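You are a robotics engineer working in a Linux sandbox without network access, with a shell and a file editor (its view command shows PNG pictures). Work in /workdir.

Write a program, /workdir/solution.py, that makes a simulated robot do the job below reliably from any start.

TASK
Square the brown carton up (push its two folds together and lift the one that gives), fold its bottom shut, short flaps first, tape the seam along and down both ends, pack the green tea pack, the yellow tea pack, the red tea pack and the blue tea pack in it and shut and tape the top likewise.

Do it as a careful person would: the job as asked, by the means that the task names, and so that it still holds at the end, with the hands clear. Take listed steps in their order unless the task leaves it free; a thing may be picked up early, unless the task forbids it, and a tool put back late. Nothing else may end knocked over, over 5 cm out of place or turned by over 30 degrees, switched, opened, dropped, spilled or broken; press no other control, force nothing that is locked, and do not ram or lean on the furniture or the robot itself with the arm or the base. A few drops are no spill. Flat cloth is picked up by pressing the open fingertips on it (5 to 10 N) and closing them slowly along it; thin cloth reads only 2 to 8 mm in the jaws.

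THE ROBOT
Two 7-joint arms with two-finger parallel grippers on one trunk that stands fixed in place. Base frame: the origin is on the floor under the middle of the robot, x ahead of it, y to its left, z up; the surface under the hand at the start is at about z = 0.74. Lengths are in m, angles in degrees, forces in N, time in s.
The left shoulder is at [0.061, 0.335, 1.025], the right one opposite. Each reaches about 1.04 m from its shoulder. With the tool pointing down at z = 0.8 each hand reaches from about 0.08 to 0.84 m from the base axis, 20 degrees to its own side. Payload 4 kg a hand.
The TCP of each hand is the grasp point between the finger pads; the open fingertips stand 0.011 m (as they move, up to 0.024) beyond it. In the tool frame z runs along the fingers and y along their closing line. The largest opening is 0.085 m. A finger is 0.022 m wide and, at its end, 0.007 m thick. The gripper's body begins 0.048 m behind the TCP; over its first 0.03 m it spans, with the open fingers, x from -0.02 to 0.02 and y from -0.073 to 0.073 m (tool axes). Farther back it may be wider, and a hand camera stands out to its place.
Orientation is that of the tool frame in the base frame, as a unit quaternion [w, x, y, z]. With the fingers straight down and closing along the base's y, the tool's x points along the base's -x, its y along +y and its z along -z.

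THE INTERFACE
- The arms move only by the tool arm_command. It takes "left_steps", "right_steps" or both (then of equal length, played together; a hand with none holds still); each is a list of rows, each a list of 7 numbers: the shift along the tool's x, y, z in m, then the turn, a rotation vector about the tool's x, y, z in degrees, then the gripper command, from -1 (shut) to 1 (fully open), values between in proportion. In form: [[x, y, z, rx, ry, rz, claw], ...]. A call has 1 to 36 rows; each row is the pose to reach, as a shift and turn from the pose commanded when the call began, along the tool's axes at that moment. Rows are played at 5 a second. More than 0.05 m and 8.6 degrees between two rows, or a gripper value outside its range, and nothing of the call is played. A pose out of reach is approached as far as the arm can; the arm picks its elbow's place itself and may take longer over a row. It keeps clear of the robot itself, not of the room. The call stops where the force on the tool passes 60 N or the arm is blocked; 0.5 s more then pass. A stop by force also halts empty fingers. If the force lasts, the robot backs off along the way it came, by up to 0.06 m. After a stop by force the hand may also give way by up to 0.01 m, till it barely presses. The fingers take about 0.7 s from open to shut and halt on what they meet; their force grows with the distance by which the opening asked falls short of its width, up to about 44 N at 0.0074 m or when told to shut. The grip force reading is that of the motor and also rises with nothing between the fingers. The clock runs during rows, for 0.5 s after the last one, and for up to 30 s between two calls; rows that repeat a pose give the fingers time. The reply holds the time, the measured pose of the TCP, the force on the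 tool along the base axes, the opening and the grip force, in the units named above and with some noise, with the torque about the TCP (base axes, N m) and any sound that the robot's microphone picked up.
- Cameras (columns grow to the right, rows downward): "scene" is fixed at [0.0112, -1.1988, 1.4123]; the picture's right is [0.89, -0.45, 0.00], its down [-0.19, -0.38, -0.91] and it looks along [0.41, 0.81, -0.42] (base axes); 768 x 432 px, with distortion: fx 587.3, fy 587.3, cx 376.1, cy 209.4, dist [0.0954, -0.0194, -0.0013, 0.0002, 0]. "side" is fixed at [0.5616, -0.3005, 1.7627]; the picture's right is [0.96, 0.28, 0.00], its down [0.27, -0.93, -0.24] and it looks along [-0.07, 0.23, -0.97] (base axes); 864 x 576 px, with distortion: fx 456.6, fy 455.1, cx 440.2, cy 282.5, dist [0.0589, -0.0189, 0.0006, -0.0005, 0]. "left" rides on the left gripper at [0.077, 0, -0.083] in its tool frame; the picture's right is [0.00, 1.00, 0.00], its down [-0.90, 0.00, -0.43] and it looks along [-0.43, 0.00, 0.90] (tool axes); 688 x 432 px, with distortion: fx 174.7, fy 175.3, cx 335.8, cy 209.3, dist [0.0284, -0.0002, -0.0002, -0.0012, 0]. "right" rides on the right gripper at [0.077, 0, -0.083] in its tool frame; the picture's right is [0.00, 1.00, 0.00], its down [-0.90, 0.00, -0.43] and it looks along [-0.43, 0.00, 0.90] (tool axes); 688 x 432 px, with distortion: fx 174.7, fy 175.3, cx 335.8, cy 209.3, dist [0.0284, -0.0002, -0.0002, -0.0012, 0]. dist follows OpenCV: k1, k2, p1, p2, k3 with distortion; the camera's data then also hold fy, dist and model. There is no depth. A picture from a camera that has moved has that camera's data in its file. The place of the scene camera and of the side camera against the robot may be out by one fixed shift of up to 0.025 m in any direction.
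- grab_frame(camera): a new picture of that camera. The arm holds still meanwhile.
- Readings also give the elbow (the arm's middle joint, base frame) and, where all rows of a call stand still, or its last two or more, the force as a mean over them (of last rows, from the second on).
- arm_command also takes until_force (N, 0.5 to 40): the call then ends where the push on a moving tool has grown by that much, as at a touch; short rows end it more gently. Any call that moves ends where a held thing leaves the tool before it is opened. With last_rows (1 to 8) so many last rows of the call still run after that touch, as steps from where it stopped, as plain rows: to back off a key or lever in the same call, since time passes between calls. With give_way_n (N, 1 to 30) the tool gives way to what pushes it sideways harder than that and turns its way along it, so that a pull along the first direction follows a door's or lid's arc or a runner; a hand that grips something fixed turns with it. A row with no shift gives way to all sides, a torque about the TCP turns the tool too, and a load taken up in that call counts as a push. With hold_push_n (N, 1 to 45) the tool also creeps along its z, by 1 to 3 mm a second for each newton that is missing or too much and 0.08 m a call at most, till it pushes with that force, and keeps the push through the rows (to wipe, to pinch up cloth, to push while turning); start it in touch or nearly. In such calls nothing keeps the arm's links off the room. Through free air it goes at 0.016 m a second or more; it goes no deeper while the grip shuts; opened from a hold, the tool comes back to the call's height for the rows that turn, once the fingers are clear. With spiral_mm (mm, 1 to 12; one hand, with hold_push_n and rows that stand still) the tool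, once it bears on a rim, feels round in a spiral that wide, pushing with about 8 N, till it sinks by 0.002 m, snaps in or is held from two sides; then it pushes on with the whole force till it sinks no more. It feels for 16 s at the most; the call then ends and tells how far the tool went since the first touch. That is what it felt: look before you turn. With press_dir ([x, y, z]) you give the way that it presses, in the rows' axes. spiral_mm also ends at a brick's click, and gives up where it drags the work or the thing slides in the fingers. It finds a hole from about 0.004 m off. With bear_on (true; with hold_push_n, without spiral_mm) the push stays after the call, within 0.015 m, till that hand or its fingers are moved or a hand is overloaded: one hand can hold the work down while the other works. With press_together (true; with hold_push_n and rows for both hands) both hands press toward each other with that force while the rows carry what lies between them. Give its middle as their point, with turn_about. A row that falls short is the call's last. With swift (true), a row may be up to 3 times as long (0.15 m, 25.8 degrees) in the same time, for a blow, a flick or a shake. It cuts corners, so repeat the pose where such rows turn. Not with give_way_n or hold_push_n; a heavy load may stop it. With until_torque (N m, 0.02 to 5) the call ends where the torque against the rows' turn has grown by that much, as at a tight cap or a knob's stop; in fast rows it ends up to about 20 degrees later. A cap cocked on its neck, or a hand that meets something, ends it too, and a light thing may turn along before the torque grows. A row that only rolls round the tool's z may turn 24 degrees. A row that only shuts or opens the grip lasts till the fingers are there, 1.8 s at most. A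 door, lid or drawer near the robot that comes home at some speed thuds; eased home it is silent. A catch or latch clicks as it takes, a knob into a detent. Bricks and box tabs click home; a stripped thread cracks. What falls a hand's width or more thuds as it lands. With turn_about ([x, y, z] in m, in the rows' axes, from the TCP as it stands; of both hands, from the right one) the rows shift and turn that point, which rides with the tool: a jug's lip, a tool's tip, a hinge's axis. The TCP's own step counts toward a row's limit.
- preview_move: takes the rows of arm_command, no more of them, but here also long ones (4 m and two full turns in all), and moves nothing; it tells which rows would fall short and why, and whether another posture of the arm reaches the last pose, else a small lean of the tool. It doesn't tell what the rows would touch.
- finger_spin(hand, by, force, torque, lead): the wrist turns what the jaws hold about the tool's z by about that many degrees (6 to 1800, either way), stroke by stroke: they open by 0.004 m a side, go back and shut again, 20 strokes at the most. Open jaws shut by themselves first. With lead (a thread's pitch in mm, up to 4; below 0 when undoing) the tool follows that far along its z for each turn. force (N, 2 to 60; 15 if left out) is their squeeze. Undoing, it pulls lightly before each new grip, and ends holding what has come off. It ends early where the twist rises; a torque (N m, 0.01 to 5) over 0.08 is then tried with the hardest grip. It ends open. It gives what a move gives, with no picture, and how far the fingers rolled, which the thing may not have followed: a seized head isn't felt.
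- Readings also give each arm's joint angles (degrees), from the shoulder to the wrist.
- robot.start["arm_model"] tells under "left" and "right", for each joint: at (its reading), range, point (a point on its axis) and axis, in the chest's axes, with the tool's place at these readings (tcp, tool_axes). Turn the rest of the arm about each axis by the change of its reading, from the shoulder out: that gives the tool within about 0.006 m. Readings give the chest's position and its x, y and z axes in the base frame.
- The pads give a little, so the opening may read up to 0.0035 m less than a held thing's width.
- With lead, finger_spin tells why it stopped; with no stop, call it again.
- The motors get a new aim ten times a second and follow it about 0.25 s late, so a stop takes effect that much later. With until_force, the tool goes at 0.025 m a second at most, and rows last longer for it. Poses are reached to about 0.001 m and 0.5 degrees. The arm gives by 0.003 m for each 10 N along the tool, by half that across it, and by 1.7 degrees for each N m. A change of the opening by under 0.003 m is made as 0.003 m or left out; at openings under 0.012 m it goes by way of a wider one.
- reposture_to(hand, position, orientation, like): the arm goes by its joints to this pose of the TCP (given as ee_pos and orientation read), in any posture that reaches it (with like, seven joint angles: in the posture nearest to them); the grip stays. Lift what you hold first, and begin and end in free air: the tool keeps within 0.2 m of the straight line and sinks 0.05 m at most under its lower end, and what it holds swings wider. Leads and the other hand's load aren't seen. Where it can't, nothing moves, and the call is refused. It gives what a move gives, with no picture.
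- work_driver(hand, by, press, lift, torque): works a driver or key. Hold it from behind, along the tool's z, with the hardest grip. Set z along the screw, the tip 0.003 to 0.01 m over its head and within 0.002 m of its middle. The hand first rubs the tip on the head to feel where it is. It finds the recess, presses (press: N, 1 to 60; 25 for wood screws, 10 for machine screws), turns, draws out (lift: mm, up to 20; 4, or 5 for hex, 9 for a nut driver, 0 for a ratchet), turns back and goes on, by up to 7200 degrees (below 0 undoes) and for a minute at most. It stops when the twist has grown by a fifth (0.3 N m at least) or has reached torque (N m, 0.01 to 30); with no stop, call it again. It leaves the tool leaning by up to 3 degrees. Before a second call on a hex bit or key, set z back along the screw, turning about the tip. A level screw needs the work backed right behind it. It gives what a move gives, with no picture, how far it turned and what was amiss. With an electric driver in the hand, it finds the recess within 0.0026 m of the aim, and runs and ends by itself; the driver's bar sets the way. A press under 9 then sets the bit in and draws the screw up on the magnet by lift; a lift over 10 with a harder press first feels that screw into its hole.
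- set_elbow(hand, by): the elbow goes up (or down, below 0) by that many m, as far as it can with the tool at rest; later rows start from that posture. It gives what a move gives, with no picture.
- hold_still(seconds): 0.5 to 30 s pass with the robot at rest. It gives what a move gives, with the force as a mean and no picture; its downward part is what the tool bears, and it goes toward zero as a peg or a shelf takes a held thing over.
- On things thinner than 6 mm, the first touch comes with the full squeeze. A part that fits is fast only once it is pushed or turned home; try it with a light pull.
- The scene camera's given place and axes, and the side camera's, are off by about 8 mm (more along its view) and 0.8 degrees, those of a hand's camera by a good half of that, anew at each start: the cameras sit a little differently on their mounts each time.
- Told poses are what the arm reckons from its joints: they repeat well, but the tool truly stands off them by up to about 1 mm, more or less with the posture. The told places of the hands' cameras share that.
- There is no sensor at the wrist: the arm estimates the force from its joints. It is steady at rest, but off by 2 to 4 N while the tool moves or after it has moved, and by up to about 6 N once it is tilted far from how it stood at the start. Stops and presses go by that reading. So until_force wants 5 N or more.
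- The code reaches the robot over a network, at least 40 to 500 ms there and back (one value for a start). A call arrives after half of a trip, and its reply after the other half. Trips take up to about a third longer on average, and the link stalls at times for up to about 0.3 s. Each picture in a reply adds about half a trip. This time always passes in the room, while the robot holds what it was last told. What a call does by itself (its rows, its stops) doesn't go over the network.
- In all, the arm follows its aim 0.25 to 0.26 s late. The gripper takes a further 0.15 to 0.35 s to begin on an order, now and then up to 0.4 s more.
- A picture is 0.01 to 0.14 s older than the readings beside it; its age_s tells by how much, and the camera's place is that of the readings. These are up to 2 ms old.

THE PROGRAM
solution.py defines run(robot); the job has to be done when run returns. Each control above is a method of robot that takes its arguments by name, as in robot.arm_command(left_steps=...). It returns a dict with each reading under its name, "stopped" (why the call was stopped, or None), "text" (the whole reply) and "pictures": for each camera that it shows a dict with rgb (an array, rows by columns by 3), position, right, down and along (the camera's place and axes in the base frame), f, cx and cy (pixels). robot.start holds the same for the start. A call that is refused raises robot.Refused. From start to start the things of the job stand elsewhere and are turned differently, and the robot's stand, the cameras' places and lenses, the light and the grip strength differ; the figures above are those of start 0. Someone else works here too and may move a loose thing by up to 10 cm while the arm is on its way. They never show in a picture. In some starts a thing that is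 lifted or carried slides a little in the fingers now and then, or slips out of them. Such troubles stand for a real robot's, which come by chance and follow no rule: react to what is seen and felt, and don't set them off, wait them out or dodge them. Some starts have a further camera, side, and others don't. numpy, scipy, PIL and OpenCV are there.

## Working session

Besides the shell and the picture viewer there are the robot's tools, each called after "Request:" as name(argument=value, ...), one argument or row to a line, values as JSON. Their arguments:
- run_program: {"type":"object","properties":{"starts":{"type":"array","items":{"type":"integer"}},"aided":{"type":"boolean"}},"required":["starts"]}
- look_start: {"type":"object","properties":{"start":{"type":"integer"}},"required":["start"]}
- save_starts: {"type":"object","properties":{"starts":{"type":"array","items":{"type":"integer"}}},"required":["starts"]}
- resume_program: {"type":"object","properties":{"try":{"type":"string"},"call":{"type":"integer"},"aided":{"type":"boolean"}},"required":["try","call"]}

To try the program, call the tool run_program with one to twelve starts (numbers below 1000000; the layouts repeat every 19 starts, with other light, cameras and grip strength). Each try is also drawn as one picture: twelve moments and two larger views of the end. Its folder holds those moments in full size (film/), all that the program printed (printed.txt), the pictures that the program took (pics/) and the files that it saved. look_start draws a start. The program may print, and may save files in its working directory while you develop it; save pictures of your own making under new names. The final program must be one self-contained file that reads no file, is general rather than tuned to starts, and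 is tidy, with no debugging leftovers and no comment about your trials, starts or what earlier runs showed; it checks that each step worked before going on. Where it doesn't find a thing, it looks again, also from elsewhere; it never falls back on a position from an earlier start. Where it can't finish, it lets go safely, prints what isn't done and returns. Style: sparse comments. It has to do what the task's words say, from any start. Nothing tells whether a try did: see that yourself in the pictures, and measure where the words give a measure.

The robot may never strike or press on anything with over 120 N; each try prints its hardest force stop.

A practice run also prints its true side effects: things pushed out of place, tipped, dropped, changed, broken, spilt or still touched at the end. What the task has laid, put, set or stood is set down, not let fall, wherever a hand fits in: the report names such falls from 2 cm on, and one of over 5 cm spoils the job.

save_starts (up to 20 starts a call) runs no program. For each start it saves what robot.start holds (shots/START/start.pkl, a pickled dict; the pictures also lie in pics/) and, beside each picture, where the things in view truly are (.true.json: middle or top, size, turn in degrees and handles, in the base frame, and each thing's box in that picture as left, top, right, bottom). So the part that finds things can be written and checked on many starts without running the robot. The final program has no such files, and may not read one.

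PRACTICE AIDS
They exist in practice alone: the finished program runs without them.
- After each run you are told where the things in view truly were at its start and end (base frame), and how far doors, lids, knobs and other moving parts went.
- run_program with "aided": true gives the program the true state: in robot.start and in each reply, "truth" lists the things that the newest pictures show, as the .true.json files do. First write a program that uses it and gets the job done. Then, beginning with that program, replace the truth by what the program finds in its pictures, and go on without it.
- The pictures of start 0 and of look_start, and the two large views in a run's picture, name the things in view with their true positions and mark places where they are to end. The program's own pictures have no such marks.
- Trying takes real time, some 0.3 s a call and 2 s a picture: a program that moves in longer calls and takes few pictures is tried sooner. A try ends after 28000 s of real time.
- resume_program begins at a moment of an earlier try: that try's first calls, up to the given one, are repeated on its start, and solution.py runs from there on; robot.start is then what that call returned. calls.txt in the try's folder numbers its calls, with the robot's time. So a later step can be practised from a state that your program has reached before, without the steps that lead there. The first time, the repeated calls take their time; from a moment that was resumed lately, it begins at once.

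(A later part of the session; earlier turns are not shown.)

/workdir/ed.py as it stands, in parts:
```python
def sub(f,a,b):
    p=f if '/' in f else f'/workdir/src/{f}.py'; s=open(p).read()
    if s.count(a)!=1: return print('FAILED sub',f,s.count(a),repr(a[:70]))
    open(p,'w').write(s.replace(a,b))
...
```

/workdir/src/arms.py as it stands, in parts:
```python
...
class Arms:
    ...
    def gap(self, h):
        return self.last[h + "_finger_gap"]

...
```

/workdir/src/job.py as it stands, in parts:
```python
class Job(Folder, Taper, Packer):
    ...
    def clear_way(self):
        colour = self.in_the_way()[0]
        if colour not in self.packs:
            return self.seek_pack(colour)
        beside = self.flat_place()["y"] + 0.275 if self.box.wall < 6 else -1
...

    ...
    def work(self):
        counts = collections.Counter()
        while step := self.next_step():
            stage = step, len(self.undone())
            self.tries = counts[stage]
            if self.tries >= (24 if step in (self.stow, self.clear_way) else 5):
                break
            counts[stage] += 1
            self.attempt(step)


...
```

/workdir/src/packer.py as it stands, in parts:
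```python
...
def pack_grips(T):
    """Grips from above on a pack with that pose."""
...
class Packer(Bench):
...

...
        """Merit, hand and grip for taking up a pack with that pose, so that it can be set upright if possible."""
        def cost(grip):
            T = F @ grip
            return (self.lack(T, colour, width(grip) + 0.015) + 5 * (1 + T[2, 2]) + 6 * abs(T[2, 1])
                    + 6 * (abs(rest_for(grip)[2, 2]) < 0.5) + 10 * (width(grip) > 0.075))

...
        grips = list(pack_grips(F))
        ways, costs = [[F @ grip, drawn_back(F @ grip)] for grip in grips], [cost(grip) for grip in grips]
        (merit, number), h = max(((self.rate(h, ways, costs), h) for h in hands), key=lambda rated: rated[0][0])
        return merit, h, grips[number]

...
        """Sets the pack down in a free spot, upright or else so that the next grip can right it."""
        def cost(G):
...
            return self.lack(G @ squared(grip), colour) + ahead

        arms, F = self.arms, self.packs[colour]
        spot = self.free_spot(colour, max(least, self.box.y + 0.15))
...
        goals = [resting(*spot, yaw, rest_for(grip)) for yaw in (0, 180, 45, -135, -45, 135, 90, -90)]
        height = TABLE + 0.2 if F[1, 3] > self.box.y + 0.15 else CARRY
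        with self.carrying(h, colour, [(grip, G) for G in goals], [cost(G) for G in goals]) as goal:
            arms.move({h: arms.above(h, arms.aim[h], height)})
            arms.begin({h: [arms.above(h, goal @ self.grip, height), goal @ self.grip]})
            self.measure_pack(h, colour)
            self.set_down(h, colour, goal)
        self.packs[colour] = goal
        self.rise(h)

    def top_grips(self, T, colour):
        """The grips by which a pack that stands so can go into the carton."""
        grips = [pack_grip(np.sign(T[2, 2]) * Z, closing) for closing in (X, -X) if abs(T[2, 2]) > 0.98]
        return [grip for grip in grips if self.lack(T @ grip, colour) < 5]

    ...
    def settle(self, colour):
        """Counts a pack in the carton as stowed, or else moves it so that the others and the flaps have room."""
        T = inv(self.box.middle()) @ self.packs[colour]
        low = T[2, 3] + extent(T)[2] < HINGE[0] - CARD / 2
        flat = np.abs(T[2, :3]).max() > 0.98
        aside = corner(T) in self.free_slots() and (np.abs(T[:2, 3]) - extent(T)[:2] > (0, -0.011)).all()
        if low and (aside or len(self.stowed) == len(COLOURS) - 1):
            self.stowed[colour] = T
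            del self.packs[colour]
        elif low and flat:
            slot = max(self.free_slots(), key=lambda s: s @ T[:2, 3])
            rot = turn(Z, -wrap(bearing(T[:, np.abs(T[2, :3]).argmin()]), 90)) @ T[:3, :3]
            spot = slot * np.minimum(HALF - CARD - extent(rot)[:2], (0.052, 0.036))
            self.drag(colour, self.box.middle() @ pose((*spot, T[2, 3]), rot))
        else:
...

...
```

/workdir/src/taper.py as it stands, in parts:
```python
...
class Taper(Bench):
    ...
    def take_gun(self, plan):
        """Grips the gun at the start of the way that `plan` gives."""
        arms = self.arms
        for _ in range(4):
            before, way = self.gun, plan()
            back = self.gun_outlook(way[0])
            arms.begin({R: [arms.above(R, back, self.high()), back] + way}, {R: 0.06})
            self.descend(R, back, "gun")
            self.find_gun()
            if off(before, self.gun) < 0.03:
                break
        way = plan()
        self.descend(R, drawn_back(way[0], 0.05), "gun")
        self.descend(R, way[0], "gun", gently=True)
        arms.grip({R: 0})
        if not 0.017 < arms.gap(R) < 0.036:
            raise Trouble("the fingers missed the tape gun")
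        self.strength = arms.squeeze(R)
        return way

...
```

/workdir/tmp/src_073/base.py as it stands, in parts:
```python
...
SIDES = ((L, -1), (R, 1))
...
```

```bash
cd /workdir && cat > /tmp/e.py <<'E'
from ed import *
sub('src/packer.py','def best_grip(self, hands, colour, F):','def best_grip(self, colour, F):')
sub('src/packer.py','''        grips = list(pack_grips(F))
''','''        either = self.box.sealed and not self.box.lying
        hands = [h for h, s in SIDES if s * (F[1, 3] - self.box.y - 0.2) < 0.1] if either else [L]
        grips = list(pack_grips(F))
''')
sub('src/packer.py','def bring(self, hands, colour,','def bring(self, colour,')
sub('src/packer.py','''            upright = abs(G[2, 2]) > 0.5
            ahead = 3 * (not self.top_grips(G, colour)) if upright else 12 - self.best_grip([L], colour, G)[0]
''','''            ahead = 3 * (not self.top_grips(G, colour)) if abs(G[2, 2]) > 0.5 else 12 - self.best_grip(colour, G)[0]
''')
sub('src/packer.py','self.best_grip(hands, colour, F)','self.best_grip(colour, F)')
sub('src/packer.py','self.bring([R], colour)','self.bring(colour)')
sub('src/packer.py','self.bring([h for h, s in SIDES if s * (F[1, 3] - self.box.y - 0.2) < 0.1], colour)','self.bring(colour)')
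sub('src/job.py','self.bring([L], colour,','self.bring(colour,')
E
PYTHONPATH=. python3 /tmp/e.py; grep -n "bring(\|best_grip(" src/*.py; ./mk final; python3 tmp/lint.py
export OMP_NUM_THREADS=1 OPENBLAS_NUM_THREADS=1
(timeout 560 ./py tmp/dead.py '[7,15,37,38,47,52,55,59,72,80,81,*range(600,670)]' > tmp/d0.txt 2>&1 & timeout 560 ./py tmp/dead.py '[88,90,93,95,97,99,110,112,119,120,123,316,*range(700,770)]' > tmp/d1.txt 2>&1; wait); cat tmp/d0.txt tmp/d1.txt | cut -c1-200
```

```text
src/job.py:29:        self.bring(colour, max(self.room.packs + 0.06, beside))
src/packer.py:167:    def best_grip(self, colour, F):
src/packer.py:181:    def bring(self, colour, least=-0.18):
src/packer.py:184:            ahead = 3 * (not self.top_grips(G, colour)) if abs(G[2, 2]) > 0.5 else 12 - self.best_grip(colour, G)[0]
src/packer.py:189:        _, h, grip = self.best_grip(colour, F)
src/packer.py:255:            self.bring(colour)
src/packer.py:266:            return self.bring(colour)
unused run
667 OK  066_start110 [ 0.31 -0.22] [-0.1  -0.13] 0 13 move/descend arms 19 l2
81 of 81 513
112 OK  065_start103 [ 0.33 -0.03] [-0.16 -0.13] 1 0 move/set_down arms 20 l2
82 of 82 424
```

```bash
cd /workdir && ./mk "gundrop=[0.8]" "until=box.taped"
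```

```text
(no output)
```

Request:
run_program(
  starts=[101,104,115,116],
  aided=true,
)

```text
start 101: the program ran to its end; ended at 381 s after 191 calls; force stops 0; side effects: none; picture: runs/078_start101/film.png
truly, at the start (base frame, m): brown carton middle [0.386, -0.087, 0.742], turned -63.0 degrees; tea pack middle [0.391, 0.116, 0.78], turned -120.0 degrees; brown carton inside top [0.346, -0.108, 0.813], turned -63.0 degrees; tea pack middle [0.511, 0.087, 0.78], turned 50.0 degrees; tea pack middle [0.291, 0.179, 0.78], turned -124.0 degrees; tea pack middle [0.543, 0.206, 0.78], turned -74.0 degrees; brown carton back top flap middle [0.527, -0.172, 0.751], turned to 0.0 degrees (shut 90.0, open 0.0); brown carton right top flap middle [0.537, -0.2, 0.744], turned to -0.0 degrees (shut 90.0, open 0.0); brown carton back wall middle [0.45, -0.211, 0.751], turned to 178.0 degrees (shut 90.0, open 0.0); brown carton right wall middle [0.464, -0.238, 0.744], turned to 2.0 degrees (shut 90.0, open 0.0); brown carton front top flap middle [0.463, -0.047, 0.742], turned to 0.0 degrees (shut 90.0, open 0.0); brown carton left top flap middle [0.445, -0.022, 0.748], turned to 0.0 degrees (shut 90.0, open 0.0); brown carton back bottom flap middle [0.374, -0.251, 0.751], turned to 0.0 degrees (shut 90.0, open 0.0); brown carton right bottom flap middle [0.391, -0.276, 0.744], turned to -0.0 degrees (shut 90.0, open 0.0); brown carton left wall middle [0.372, -0.06, 0.748], turned to 2.0 degrees (shut 90.0, open 0.0); carton leaflet middle [0.786, -0.131, 0.873], turned -92.0 degrees
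truly, at the end (base frame, m): brown carton middle [0.38, -0.138, 0.861], turned -151.0 degrees; tea pack middle [0.391, 0.116, 0.78], turned -120.0 degrees; brown carton inside top [0.415, -0.201, 0.906], turned -151.0 degrees; tea pack middle [0.511, 0.087, 0.78], turned 50.0 degrees; tea pack middle [0.291, 0.179, 0.78], turned -124.0 degrees; tea pack middle [0.543, 0.206, 0.78], turned -74.0 degrees; brown carton back bottom flap middle [0.437, -0.239, 0.934], turned to 51.4 degrees (shut 90.0, open 0.0); brown carton back wall middle [0.45, -0.263, 0.861], turned to 90.1 degrees (shut 90.0, open 0.0); brown carton left bottom flap middle [0.473, -0.168, 0.91], turned to 86.8 degrees (shut 90.0, open 0.0); brown carton right bottom flap middle [0.357, -0.233, 0.91], turned to 86.9 degrees (shut 90.0, open 0.0); brown carton front bottom flap middle [0.394, -0.162, 0.934], turned to 51.3 degrees (shut 90.0, open 0.0); brown carton left wall middle [0.504, -0.151, 0.861], turned to 89.9 degrees (shut 90.0, open 0.0); brown carton right wall middle [0.326, -0.251, 0.861], turned to 89.9 degrees (shut 90.0, open 0.0); brown carton back top flap middle [0.45, -0.263, 0.775], turned to 0.8 degrees (shut 90.0, open 0.0); red tape gun middle [0.401, -0.352, 0.789], turned -149.0 degrees; brown carton left top flap middle [0.504, -0.151, 0.779], turned to 0.0 degrees (shut 90.0, open 0.0)
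truly, parts that move: brown carton back top flap turns from 90 (shut) to 0 (open) degrees: 0 at the start, -0.3 to 4 on the way, 0.8 at the end; brown carton right top flap turns from 90 (shut) to 0 (open) degrees: -0 at the start, -0 to -0 on the way, -0 at the end; brown carton back wall turns from 90 (shut) to 0 (open) degrees: 178 at the start, 45 to 178 on the way, 90.1 at the end; brown carton right wall turns from 90 (shut) to 0 (open) degrees: 2 at the start, 2 to 135 on the way, 89.9 at the end; brown carton front top flap turns from 90 (shut) to 0 (open) degrees: 0 at the start, 0 to 1.9 on the way, 1.1 at the end; brown carton left top flap turns from 90 (shut) to 0 (open) degrees: 0 at the start, 0 to 0 on the way, 0 at the end; brown carton back bottom flap turns from 90 (shut) to 0 (open) degrees: 0 at the start, 0 to 90.3 on the way, 51.4 at the end; brown carton right bottom flap turns from 90 (shut) to 0 (open) degrees: -0 at the start, -0 to 90 on the way, 86.9 at the end
tape: the tape gun slipped out of the fingers
right_gun: the fingers missed the tape gun
right_gun: the fingers missed the tape gun
right_gun: the fingers missed the tape gun
right_gun: the fingers missed the tape gun
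right_gun: the fingers missed the tape gun

start 104: the program ran to its end; ended at 398 s after 186 calls; force stops 0; side effects: none; picture: runs/078_start104/film.png
truly, at the start (base frame, m): brown carton middle [0.556, -0.137, 0.742], turned -115.0 degrees; tea pack middle [0.663, 0.195, 0.78], turned 174.0 degrees; brown carton inside top [0.515, -0.118, 0.813], turned -115.0 degrees; tea pack middle [0.409, 0.168, 0.78], turned 3.0 degrees; tea pack middle [0.558, 0.078, 0.78], turned -179.0 degrees; tea pack middle [0.56, 0.161, 0.78], turned -159.0 degrees; brown carton back bottom flap middle [0.419, -0.228, 0.751], turned to 0.0 degrees (shut 90.0, open 0.0); brown carton back wall middle [0.498, -0.264, 0.751], turned to 178.0 degrees (shut 90.0, open 0.0); brown carton front bottom flap middle [0.477, -0.101, 0.742], turned to 0.0 degrees (shut 90.0, open 0.0); brown carton left bottom flap middle [0.493, -0.075, 0.748], turned to 0.0 degrees (shut 90.0, open 0.0); brown carton left wall middle [0.568, -0.109, 0.748], turned to 2.0 degrees (shut 90.0, open 0.0); brown carton back top flap middle [0.576, -0.3, 0.751], turned to 0.0 degrees (shut 90.0, open 0.0); brown carton front top flap middle [0.634, -0.172, 0.742], turned to 0.0 degrees (shut 90.0, open 0.0); brown carton left top flap middle [0.643, -0.143, 0.748], turned to 0.0 degrees (shut 90.0, open 0.0)
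truly, at the end (base frame, m): brown carton middle [0.474, -0.13, 0.861], turned -163.0 degrees; tea pack middle [0.663, 0.195, 0.78], turned 174.0 degrees; brown carton inside top [0.495, -0.199, 0.906], turned -163.0 degrees; tea pack middle [0.409, 0.168, 0.78], turned 3.0 degrees; tea pack middle [0.558, 0.078, 0.78], turned -179.0 degrees; tea pack middle [0.56, 0.161, 0.78], turned -159.0 degrees; brown carton left bottom flap middle [0.558, -0.179, 0.91], turned to 86.8 degrees (shut 90.0, open 0.0); brown carton back bottom flap middle [0.508, -0.241, 0.935], turned to 51.1 degrees (shut 90.0, open 0.0); brown carton left wall middle [0.592, -0.169, 0.861], turned to 89.9 degrees (shut 90.0, open 0.0); brown carton back wall middle [0.517, -0.267, 0.861], turned to 90.1 degrees (shut 90.0, open 0.0); brown carton front bottom flap middle [0.482, -0.157, 0.935], turned to 51.1 degrees (shut 90.0, open 0.0); red tape gun middle [0.6, -0.278, 0.789], turned -164.0 degrees; brown carton left top flap middle [0.592, -0.169, 0.779], turned to -0.0 degrees (shut 90.0, open 0.0); brown carton right bottom flap middle [0.432, -0.219, 0.91], turned to 86.8 degrees (shut 90.0, open 0.0); brown carton back top flap middle [0.516, -0.267, 0.775], turned to 1.0 degrees (shut 90.0, open 0.0); carton leaflet middle [0.903, -0.121, 0.873], turned -80.0 degrees
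truly, parts that move: brown carton back bottom flap turns from 90 (shut) to 0 (open) degrees: 0 at the start, 0 to 90.3 on the way, 51.1 at the end; brown carton back wall turns from 90 (shut) to 0 (open) degrees: 178 at the start, 45 to 178 on the way, 90.1 at the end; brown carton front bottom flap turns from 90 (shut) to 0 (open) degrees: 0 at the start, -0.3 to 90.3 on the way, 51.1 at the end; brown carton left bottom flap turns from 90 (shut) to 0 (open) degrees: 0 at the start, 0 to 90 on the way, 86.8 at the end; brown carton left wall turns from 90 (shut) to 0 (open) degrees: 2 at the start, 2 to 135 on the way, 89.9 at the end; brown carton back top flap turns from 90 (shut) to 0 (open) degrees: 0 at the start, -0.7 to 1.9 on the way, 1 at the end; brown carton front top flap turns from 90 (shut) to 0 (open) degrees: 0 at the start, 0 to 1.7 on the way, 0.9 at the end; brown carton left top flap turns from 90 (shut) to 0 (open) degrees: 0 at the start, 0 to 0 on the way, -0 at the end
tape: the tape gun slipped out of the fingers
right_gun: a pose was out of reach
right_gun: the fingers missed the tape gun
right_gun: the fingers missed the tape gun
right_gun: a pose was out of reach
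right_gun: a pose was out of reach

start 115: the program ran to its end; ended at 526 s after 256 calls; force stops 0; side effects: none; picture: runs/078_start115/film.png
truly, at the start (base frame, m): brown carton middle [0.534, -0.214, 0.742], turned -98.0 degrees; tea pack middle [0.434, -0.024, 0.78], turned -58.0 degrees; brown carton inside top [0.49, -0.208, 0.813], turned -98.0 degrees; tea pack middle [0.413, 0.08, 0.78], turned -121.0 degrees; tea pack middle [0.553, -0.01, 0.78], turned 153.0 degrees; tea pack middle [0.554, 0.093, 0.78], turned 49.0 degrees; brown carton back bottom flap middle [0.43, -0.342, 0.751], turned to 0.0 degrees (shut 90.0, open 0.0); brown carton back wall middle [0.516, -0.353, 0.751], turned to 178.0 degrees (shut 90.0, open 0.0); brown carton front bottom flap middle [0.449, -0.203, 0.742], turned to 0.0 degrees (shut 90.0, open 0.0); brown carton right bottom flap middle [0.43, -0.372, 0.744], turned to -0.0 degrees (shut 90.0, open 0.0); brown carton left bottom flap middle [0.457, -0.174, 0.748], turned to 0.0 degrees (shut 90.0, open 0.0); brown carton left wall middle [0.539, -0.185, 0.748], turned to 2.0 degrees (shut 90.0, open 0.0); brown carton back top flap middle [0.601, -0.365, 0.751], turned to 0.0 degrees (shut 90.0, open 0.0); brown carton front top flap middle [0.62, -0.226, 0.742], turned to 0.0 degrees (shut 90.0, open 0.0); brown carton left top flap middle [0.62, -0.196, 0.748], turned to 0.0 degrees (shut 90.0, open 0.0); carton leaflet middle [0.804, -0.121, 0.873], turned -71.0 degrees
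truly, at the end (base frame, m): brown carton middle [0.466, -0.145, 0.861], turned -162.0 degrees; tea pack middle [0.434, -0.024, 0.78], turned -58.0 degrees; brown carton inside top [0.488, -0.213, 0.906], turned -162.0 degrees; tea pack middle [0.413, 0.08, 0.78], turned -121.0 degrees; tea pack middle [0.553, -0.01, 0.78], turned 153.0 degrees; tea pack middle [0.554, 0.093, 0.78], turned 49.0 degrees; brown carton left bottom flap middle [0.551, -0.193, 0.908], turned to 90.0 degrees (shut 90.0, open 0.0); brown carton right bottom flap middle [0.425, -0.234, 0.908], turned to 90.0 degrees (shut 90.0, open 0.0); brown carton back bottom flap middle [0.499, -0.248, 0.912], turned to 90.3 degrees (shut 90.0, open 0.0); brown carton front bottom flap middle [0.477, -0.179, 0.912], turned to 90.3 degrees (shut 90.0, open 0.0); brown carton left wall middle [0.585, -0.182, 0.861], turned to 90.0 degrees (shut 90.0, open 0.0); brown carton right wall middle [0.391, -0.245, 0.861], turned to 90.0 degrees (shut 90.0, open 0.0); brown carton back wall middle [0.51, -0.282, 0.861], turned to 90.0 degrees (shut 90.0, open 0.0); brown carton left top flap middle [0.585, -0.182, 0.779], turned to 0.0 degrees (shut 90.0, open 0.0); brown carton right top flap middle [0.391, -0.245, 0.779], turned to -0.0 degrees (shut 90.0, open 0.0); brown carton back top flap middle [0.51, -0.281, 0.775], turned to 0.8 degrees (shut 90.0, open 0.0)
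truly, parts that move: brown carton back bottom flap turns from 90 (shut) to 0 (open) degrees: 0 at the start, 0 to 90.3 on the way, 90.3 at the end; brown carton back wall turns from 90 (shut) to 0 (open) degrees: 178 at the start, 45 to 178 on the way, 90 at the end; brown carton front bottom flap turns from 90 (shut) to 0 (open) degrees: 0 at the start, -0.4 to 90.3 on the way, 90.3 at the end; brown carton right bottom flap turns from 90 (shut) to 0 (open) degrees: -0 at the start, -0 to 90 on the way, 90 at the end; brown carton left bottom flap turns from 90 (shut) to 0 (open) degrees: 0 at the start, 0 to 90 on the way, 90 at the end; brown carton left wall turns from 90 (shut) to 0 (open) degrees: 2 at the start, 2 to 135 on the way, 90 at the end; brown carton back top flap turns from 90 (shut) to 0 (open) degrees: 0 at the start, -0.2 to 3.8 on the way, 0.8 at the end; brown carton front top flap turns from 90 (shut) to 0 (open) degrees: 0 at the start, -0.8 to 1.6 on the way, 0.8 at the end
tape: the tape gun slipped out of the fingers

start 116: the program ran to its end; ended at 601 s after 297 calls; force stops 0; side effects: none; picture: runs/078_start116/film.png
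truly, at the start (base frame, m): brown carton middle [0.506, -0.21, 0.742], turned -109.0 degrees; tea pack middle [0.45, 0.047, 0.78], turned -92.0 degrees; brown carton inside top [0.464, -0.195, 0.814], turned -109.0 degrees; tea pack middle [0.428, 0.142, 0.78], turned 43.0 degrees; tea pack middle [0.615, 0.017, 0.78], turned -89.0 degrees; tea pack middle [0.557, 0.148, 0.78], turned -167.0 degrees; brown carton left wall middle [0.515, -0.181, 0.748], turned to 2.0 degrees (shut 90.0, open 0.0); brown carton left bottom flap middle [0.437, -0.154, 0.748], turned to 0.0 degrees (shut 90.0, open 0.0); brown carton left top flap middle [0.594, -0.208, 0.748], turned to 0.0 degrees (shut 90.0, open 0.0); brown carton front bottom flap middle [0.424, -0.182, 0.742], turned to -0.0 degrees (shut 90.0, open 0.0); brown carton front top flap middle [0.588, -0.237, 0.742], turned to -0.0 degrees (shut 90.0, open 0.0); brown carton back wall middle [0.461, -0.342, 0.751], turned to 178.0 degrees (shut 90.0, open 0.0); brown carton back bottom flap middle [0.379, -0.314, 0.751], turned to 0.0 degrees (shut 90.0, open 0.0); brown carton back top flap middle [0.542, -0.37, 0.751], turned to 0.0 degrees (shut 90.0, open 0.0); brown carton right bottom flap middle [0.373, -0.344, 0.744], turned to -0.0 degrees (shut 90.0, open 0.0); carton leaflet middle [0.848, -0.141, 0.873], turned -90.0 degrees
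truly, at the end (base frame, m): brown carton middle [0.411, -0.133, 0.861], turned -154.0 degrees; tea pack middle [0.45, 0.047, 0.78], turned -92.0 degrees; brown carton inside top [0.442, -0.197, 0.906], turned -154.0 degrees; tea pack middle [0.428, 0.142, 0.78], turned 43.0 degrees; tea pack middle [0.615, 0.017, 0.78], turned -89.0 degrees; tea pack middle [0.557, 0.148, 0.78], turned -167.0 degrees; brown carton right bottom flap middle [0.383, -0.227, 0.908], turned to 90.0 degrees (shut 90.0, open 0.0); brown carton left bottom flap middle [0.502, -0.168, 0.908], turned to 90.0 degrees (shut 90.0, open 0.0); brown carton front bottom flap middle [0.426, -0.165, 0.912], turned to 90.3 degrees (shut 90.0, open 0.0); brown carton back bottom flap middle [0.458, -0.23, 0.912], turned to 90.3 degrees (shut 90.0, open 0.0); brown carton right wall middle [0.351, -0.243, 0.861], turned to 90.0 degrees (shut 90.0, open 0.0); brown carton left wall middle [0.534, -0.153, 0.861], turned to 90.0 degrees (shut 90.0, open 0.0); brown carton back wall middle [0.474, -0.262, 0.861], turned to 90.0 degrees (shut 90.0, open 0.0); brown carton right top flap middle [0.351, -0.243, 0.779], turned to -0.0 degrees (shut 90.0, open 0.0); brown carton left top flap middle [0.534, -0.153, 0.779], turned to 0.4 degrees (shut 90.0, open 0.0); brown carton back top flap middle [0.474, -0.262, 0.775], turned to 0.5 degrees (shut 90.0, open 0.0)
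truly, parts that move: brown carton left wall turns from 90 (shut) to 0 (open) degrees: 2 at the start, 2 to 135 on the way, 90 at the end; brown carton left bottom flap turns from 90 (shut) to 0 (open) degrees: 0 at the start, 0 to 90 on the way, 90 at the end; brown carton left top flap turns from 90 (shut) to 0 (open) degrees: 0 at the start, 0 to 0.4 on the way, 0.4 at the end; brown carton front bottom flap turns from 90 (shut) to 0 (open) degrees: -0 at the start, -0 to 90.4 on the way, 90.3 at the end; brown carton front top flap turns from 90 (shut) to 0 (open) degrees: -0 at the start, -1.9 to 1.4 on the way, 0.4 at the end; brown carton back wall turns from 90 (shut) to 0 (open) degrees: 178 at the start, 45 to 178 on the way, 90 at the end; brown carton back bottom flap turns from 90 (shut) to 0 (open) degrees: 0 at the start, 0 to 90.3 on the way, 90.3 at the end; brown carton back top flap turns from 90 (shut) to 0 (open) degrees: 0 at the start, -0.4 to 5.2 on the way, 0.5 at the end
tape: the tape gun slipped out of the fingers
right_gun: the fingers missed the tape gun
right_gun: the fingers missed the tape gun
tape: things are not as the last step should have left them
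```

```bash
cd /workdir && ./sm 78 | cut -c1-170 | grep -v "^   [0-9]* [0-9]* \[" | head -60
```

```text
runs/078_start101 surv lay_ open squa roll fold leng tape seek righ righ righ righ righ | repost 5 cpu 53
   min score box 0.31 pack 0.00 gun 0.37 heldgun 0.00 heldpack 0.00 stowed 0.00 sweep 0.30
   19 ~ room 0.27 end 0.29 foot 0.70 packs 0.047 gun [ 0.472 -0.519] 25 g 0.39,0.12 y 0.51,0.09 r 0.29,0.18 b 0.54,0.21
   107 ~ BUMP gun drop at 15 of 20
   115 !! tape the tape gun slipped out of the fingers
   130 ~ FOUND gun [ 0.422 -0.338  0.789] [ 0.37 -0.93  0.  ] -149
   136 ~ gun 0.37 err 22.5mm 92.2
   141 !! right_gun the fingers missed the tape gun
   147 ~ gun 0.39 err 22.6mm 92.1
   152 !! right_gun the fingers missed the tape gun
   158 ~ gun 0.38 err 22.6mm 92.1
   163 !! right_gun the fingers missed the tape gun
   169 ~ gun 0.39 err 22.5mm 92.1
   174 !! right_gun the fingers missed the tape gun
   180 ~ gun 0.38 err 22.4mm 92.0
   185 !! right_gun the fingers missed the tape gun
   191 END ['taping its bottom', 'packing the green tea pack', 'packing the yellow tea pack', 'packing the red tea pack', 'packing the blue tea pack', 'folding its top', 
runs/078_start104 surv lay_ open squa roll fold leng tape seek righ righ righ righ righ | repost 6 cpu 62
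   min score box 0.30 pack 0.00 gun 0.31 heldgun 0.00 heldpack 0.00 stowed 0.00 sweep 0.26
   19 ~ room 0.37 end 0.29 foot 0.81 packs 0.038 gun [ 0.665 -0.496] -1 g 0.66,0.19 y 0.41,0.17 r 0.56,0.08 b 0.56,0.16
   106 ~ BUMP gun drop at 15 of 20
   114 !! tape the tape gun slipped out of the fingers
   119 ~ BUMP ('gun', 0.6, -0.276, 0.789, -163)
   129 ~ FOUND gun [ 0.623 -0.27   0.789] [ 0.37 -0.93  0.  ] -162
   137 ~ gun 0.33 err 23.2mm 92.1
   140 !! right_gun a pose was out of reach
   146 ~ gun 0.31 err 23.7mm 92.1
   151 !! right_gun the fingers missed the tape gun
   157 ~ gun 0.35 err 23.5mm 92.0
   162 !! right_gun the fingers missed the tape gun
   168 ~ gun 0.31 err 23.5mm 92.1
   171 !! right_gun a pose was out of reach
   177 ~ gun 0.33 err 23.6mm 92.2
   180 !! right_gun a pose was out of reach
   186 END ['taping its bottom', 'packing the green tea pack', 'packing the yellow tea pack', 'packing the red tea pack', 'packing the blue tea pack', 'folding its top', 
runs/078_start115 surv lay_ open squa roll fold leng tape seek righ seek righ seek tape | repost 6 cpu 83
   min score box 0.32 pack 0.00 gun 0.38 heldgun 0.33 heldpack 0.00 stowed 0.00 sweep 0.26 ################
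   17 ~ room 0.37 end 0.19 foot 0.72 packs -0.063 gun [ 0.667 -0.566] -9 g 0.43,-0.02 y 0.41,0.08 r 0.55,-0.01 b 0.55,0.09
   105 ~ BUMP gun drop at 14 of 19
   113 !! tape the tape gun slipped out of the fingers
   118 ~ BUMP ('gun', 0.423, -0.456, 0.767, 179)
   128 ~ FOUND gun [ 0.445 -0.465  0.763] [ 0.05  0.05 -1.  ] 179
   136 ~ gun 0.45 err 18.5mm 177.0
   143 ~ held gun True 0.33 [-36.3  -1.4  -8.7] [178.6  -0.4 -22.5]
   159 ~ FOUND gun [ 0.622 -0.569  0.789] [ 0.37 -0.93  0.  ] -16
   165 ~ gun 0.38 err 23.1mm 92.1
   172 ~ held gun True 0.33 [-30.2   7.2  -4.8] [89.9 -4.9 -4.7]
   188 ~ FOUND gun [ 0.657 -0.581  0.769] [0. 0. 1.] -14
   256 STOP last
runs/078_start116 surv lay_ open squa roll fold leng tape seek righ righ righ seek righ seek tape leng tape | repost 7 cpu 89
   min score box 0.33 pack 0.00 gun 0.32 heldgun 0.36 heldpack 0.00 stowed 0.00 sweep 0.28 ################
   17 ~ room 0.32 end 0.24 foot 0.76 packs -0.024 gun [ 0.644 -0.553] 17 g 0.45,0.05 y 0.43,0.14 r 0.61,0.02 b 0.56,0.15
   107 ~ BUMP gun drop at 14 of 19
   115 !! tape the tape gun slipped out of the fingers
   130 ~ FOUND gun [ 0.534 -0.276  0.789] [ 0.37 -0.93  0.  ] -149
   138 ~ gun 0.40 err 23.1mm 92.0
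   143 !! right_gun the fingers missed the tape gun
   149 ~ gun 0.40 err 23.3mm 92.1
   154 !! right_gun the fingers missed the tape gun
   160 ~ gun 0.32 err 23.1mm 92.1
```

```bash
cd /workdir && for s in 101 104 116 115; do echo $s; grep -E "easiest|take_gun|descend|!!|^==|held gun" runs/078_start$s/log.txt | sed -n '/seek_gun/,$p' | sed 's/| 0\.[0-9]* -0\.[0-9]* y.*f\[[^]]*\]//' | cut -c1-130 | head -24; done; grep -n "def gun_solids" -B3 -A22 src/shapes.py; ls runs/078_start101/pics | sed -n '/13[0-9]/p'
```

```text
101
== 8 seek_gun call 118 cpu 43
== 9 right_gun call 133 cpu 51
~ easiest right 2 of 25 cost 9.8 least 9.8
135 [299] take_gun:6 R:F-1,1,0 g60.3 
136 [300] descend:3 R:F1,-2,0 g60.3 
139 [303] descend:3 R:F0,0,2 g60.3 
140 [306] descend:4 R:F0,0,1 g60.3 
141 [307] take_gun:14 R:F0,0,1 g39.7 s23 
!! right_gun the fingers missed the tape gun
== 10 right_gun call 144 cpu 52
~ easiest right 4 of 25 cost 11.1 least 11.1
146 [315] take_gun:6 R:F1,0,1 g60.0 
147 [318] descend:3 R:F-1,0,0 g60.0 
150 [320] descend:3 R:F-1,0,0 g60.0 
151 [323] descend:4 R:F0,0,1 g60.0 
152 [325] take_gun:14 R:F0,0,1 g40.0 s22 
!! right_gun the fingers missed the tape gun
== 11 right_gun call 155 cpu 52
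~ easiest right 2 of 25 cost 10.8 least 10.8
157 [332] take_gun:6 R:F0,0,1 g60.0 
158 [334] descend:3 R:F1,0,0 g60.3 
161 [337] descend:3 R:F0,-1,0 g60.3 
162 [339] descend:4 R:F0,-1,1 g60.0 
163 [341] take_gun:14 R:F0,-1,1 g39.7 s22 
104
== 8 seek_gun call 117 cpu 41
== 9 right_gun call 132 cpu 50
~ easiest right 13 of 25 cost 3.0 least 1.5
134 [298] take_gun:6 R:F0,-2,1 g85.1 
135 [309] take_gun:6 reposture_to R:F0,-2,0 g85.1 [-81   6 -64 100  -2  53  30]->[  21   42   36   42  -22   87 -159] 
136 [310] take_gun:6 R:F0,-1,-1 g59.9 
137 [313] descend:3 R:F0,-2,0 g59.9 
140 [316] descend:3 R:e6,2,17 F-1,-2,0 g59.9 m3  >right hand out of reach, approached as far as the arm can: row 3 (row 3: the arm
!! right_gun a pose was out of reach
== 10 right_gun call 143 cpu 52
~ easiest right 9 of 25 cost 6.9 least 3.9
145 [325] take_gun:6 R:F2,0,0 g59.9 
146 [327] descend:3 R:F2,1,0 g59.9 
149 [330] descend:3 R:F0,-2,0 g59.9 
150 [333] descend:4 R:F0,0,-2 g59.9 
151 [335] take_gun:14 R:F2,-1,0 g38.1 s32 
!! right_gun the fingers missed the tape gun
== 11 right_gun call 154 cpu 55
~ easiest right 9 of 25 cost 9.9 least 3.9
156 [344] take_gun:6 R:F3,-1,0 g61.1 
157 [346] descend:3 R:F1,-2,1 g61.1 
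160 [349] descend:3 R:F1,-2,0 g61.1 
161 [352] descend:4 R:F2,-1,2 g61.1 
162 [354] take_gun:14 R:F2,0,1 g38.1 s32 
116
== 8 seek_gun call 118 cpu 41
== 9 right_gun call 133 cpu 50
~ easiest right 17 of 25 cost 21.8 least 21.5
135 [292] take_gun:6 R:F-3,3,1 g85.2 
136 [302] take_gun:6 reposture_to R:F-3,3,2 g85.2 [-79   5 -61 100  -4  53  32]->[  37   43   36   42    0   99 -152] 
137 [304] take_gun:6 R:F-2,4,1 g60.0 
138 [305] descend:3 R:F-2,2,1 g60.0 
141 [310] descend:4 R:F-1,2,1 g60.0 
142 [313] descend:4 R:F-3,1,0 g60.0 
143 [314] take_gun:14 R:F-4,1,1 g37.9 s38 
!! right_gun the fingers missed the tape gun
== 10 right_gun call 146 cpu 51
~ easiest right 3 of 25 cost 25.4 least 20.8
148 [323] take_gun:6 R:F-1,1,0 g60.7 
149 [324] descend:3 R:F-1,0,0 g60.7 
152 [326] descend:3 R:F-2,1,-1 g60.7 
153 [329] descend:4 R:F1,0,0 g60.7 
154 [330] take_gun:14 R:F0,1,-1 g39.6 s39 
!! right_gun the fingers missed the tape gun
== 11 right_gun call 157 cpu 52
~ easiest right 13 of 25 cost 23.3 least 20.1
159 [338] take_gun:6 R:F-2,1,0 g59.5 
160 [340] descend:3 R:F0,0,2 g59.5 
163 [345] descend:4 R:F-1,1,1 g59.5 
115
== 8 seek_gun call 116 cpu 40
== 9 right_gun call 131 cpu 51
133 [276] take_gun:6 R:F-1,0,2 g85.3 
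134 [286] take_gun:6 reposture_to R:F-2,0,0 g85.3 [-82   6 -64 100  -2  53  30]->[   0   32   27   57   -6   95 -155] 
135 [288] take_gun:6 R:F0,0,0 g60.1 
136 [290] descend:3 R:F0,2,2 g60.1 
139 [292] descend:3 R:F-1,0,2 g60.1 
140 [294] descend:4 R:e2,0,3 F0,2,8 g60.5 
141 [296] take_gun:14 R:e2,-4,6 F0,-2,11 g22.0 s24 
~ held gun True 0.33 [-36.3  -1.4  -8.7] [178.6  -0.4 -22.5]
== 10 seek_gun call 150 cpu 56
== 11 right_gun call 162 cpu 66
~ easiest right 12 of 25 cost 1.5 least 0.0
164 [351] take_gun:6 R:F-2,-1,2 g60.1 
165 [354] descend:3 R:F-1,-1,2 g60.1 
168 [356] descend:3 R:F-2,-1,1 g60.1 
169 [358] descend:4 R:F-3,-1,2 g60.1 
170 [360] take_gun:14 R:F-3,-1,3 g33.5 s24 
~ held gun True 0.33 [-30.2   7.2  -4.8] [89.9 -4.9 -4.7]
== 12 seek_gun call 179 cpu 72
== 13 tape call 191 cpu 83
199 [423] take_gun:6 R:F0,1,-1 g85.3 
200 [426] take_gun:6 reposture_to R:F-1,0,2 g85.3 [-37   6 -26  92   2  81  10]->[-74  37 -81  85  48  60 -23] 
201 [428] take_gun:6 R:F-1,-2,2 g60.5 
76-    (Prism(SIDE_PLATE, 0.003, None), -0.0275 * Z))
77-
78-
79:def gun_solids(T):
80-    return [(shape, T @ pose(p)) for shape, p in GUN_PARTS]
81-
82-
83-def pack_solids(colour, T):
84-    return [(block(*PACK, colour), T)]
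85-
86-
87-def corners(solids):
88-    return np.vstack([carry(T, shape.corners) for shape, T in solids])
89-
90-
91-def clearance(balls, solids):
92-    return min((((carry(inv(T), balls[:, :3]) @ shape.planes[:, :3].T + shape.planes[:, 3]).max(1) - balls[:, 3]).min()
93-                for shape, T in solids), default=1)
94-
95-
96-def seen(view, solids, others=()):
97-    """Of each solid, which of its points the view shows."""
98-    eye = view.T[:3, 3]
99-    shown = np.concatenate([shape.facing(carry(inv(T), eye)) for shape, T in solids])
100-    pts = np.vstack([carry(T, shape.points) for shape, T in solids])
101-    shown[shown] = view.shows(pts[shown])
135_right.json
135_right.png
```

View /workdir/runs/078_start101/film.png

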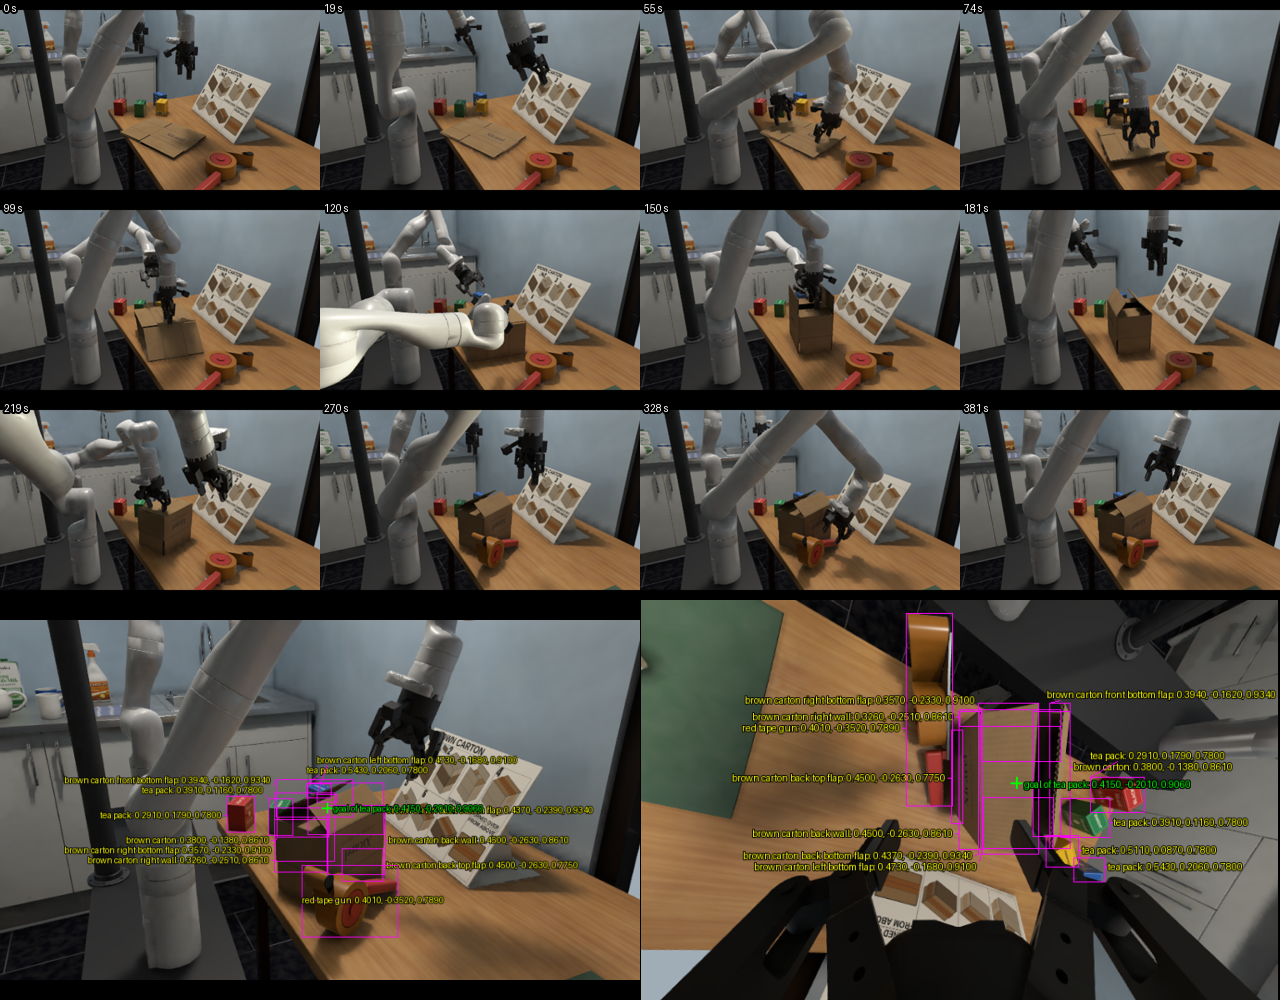

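```bash
cd /workdir && sed -n 66,77p src/shapes.py; grep -m2 "out of reach, app" runs/078_start104/log.txt | cut -c1-400; cat > /tmp/e.py <<'E'
from ed import *
sub('src/taper.py','0.017 < arms.gap(R) < 0.036','0.017 < arms.gap(R) < 0.043')
sub('src/job.py','(self.stow, self.clear_way) else','(self.stow, self.clear_way, self.seek_gun, self.right_gun) else')
E
PYTHONPATH=. python3 /tmp/e.py; ./mk "gundrop=[0.8]" "until=box.taped"
```

```text
    return solids


HANDLE = (-0.237, 0.031, 0)
SIDE_PLATE = (-0.181, 0.014), (-0.027, -0.001), (0.002, 0.005), (-0.075, 0.076), (-0.181, 0.072)
GUN_PARTS = (
    (block(0.112, 0.02, 0.028, "red"), HANDLE),
    (drum(0.054, 0.047), (-0.105, 0.0595, 0)),
    (drum(0.0375, 0.049, "red"), (-0.105, 0.0595, 0)),
    (drum(ROLLER, 0.051), (0, 0, 0)),
    (Prism(SIDE_PLATE, 0.003, None), -0.0275 * Z))

140 [316] descend:3 R:e6,2,17 F-1,-2,0 g59.9 m3 | 0.496 -0.200 y-162.0 w89.8 f[87 90 51 51] >right hand out of reach, approached as far as the arm can: row 3 (row 3: the arm is stretched; short by 0.017 m and 5.0 degrees)
142 [318] let_go:5 L:F1,0,0 g85.1 R:e-14,-5,-46 F0,0,0 g79.9 m0 | 0.496 -0.200 y-162.0 w89.8 f[87 90 51 51] >right hand out of reach, approached as far as the arm can: row 1 (row 1: joint 4, 6 at its end (1 is at the shoulder); short by 0.01 m and 0.0 degrees)
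```

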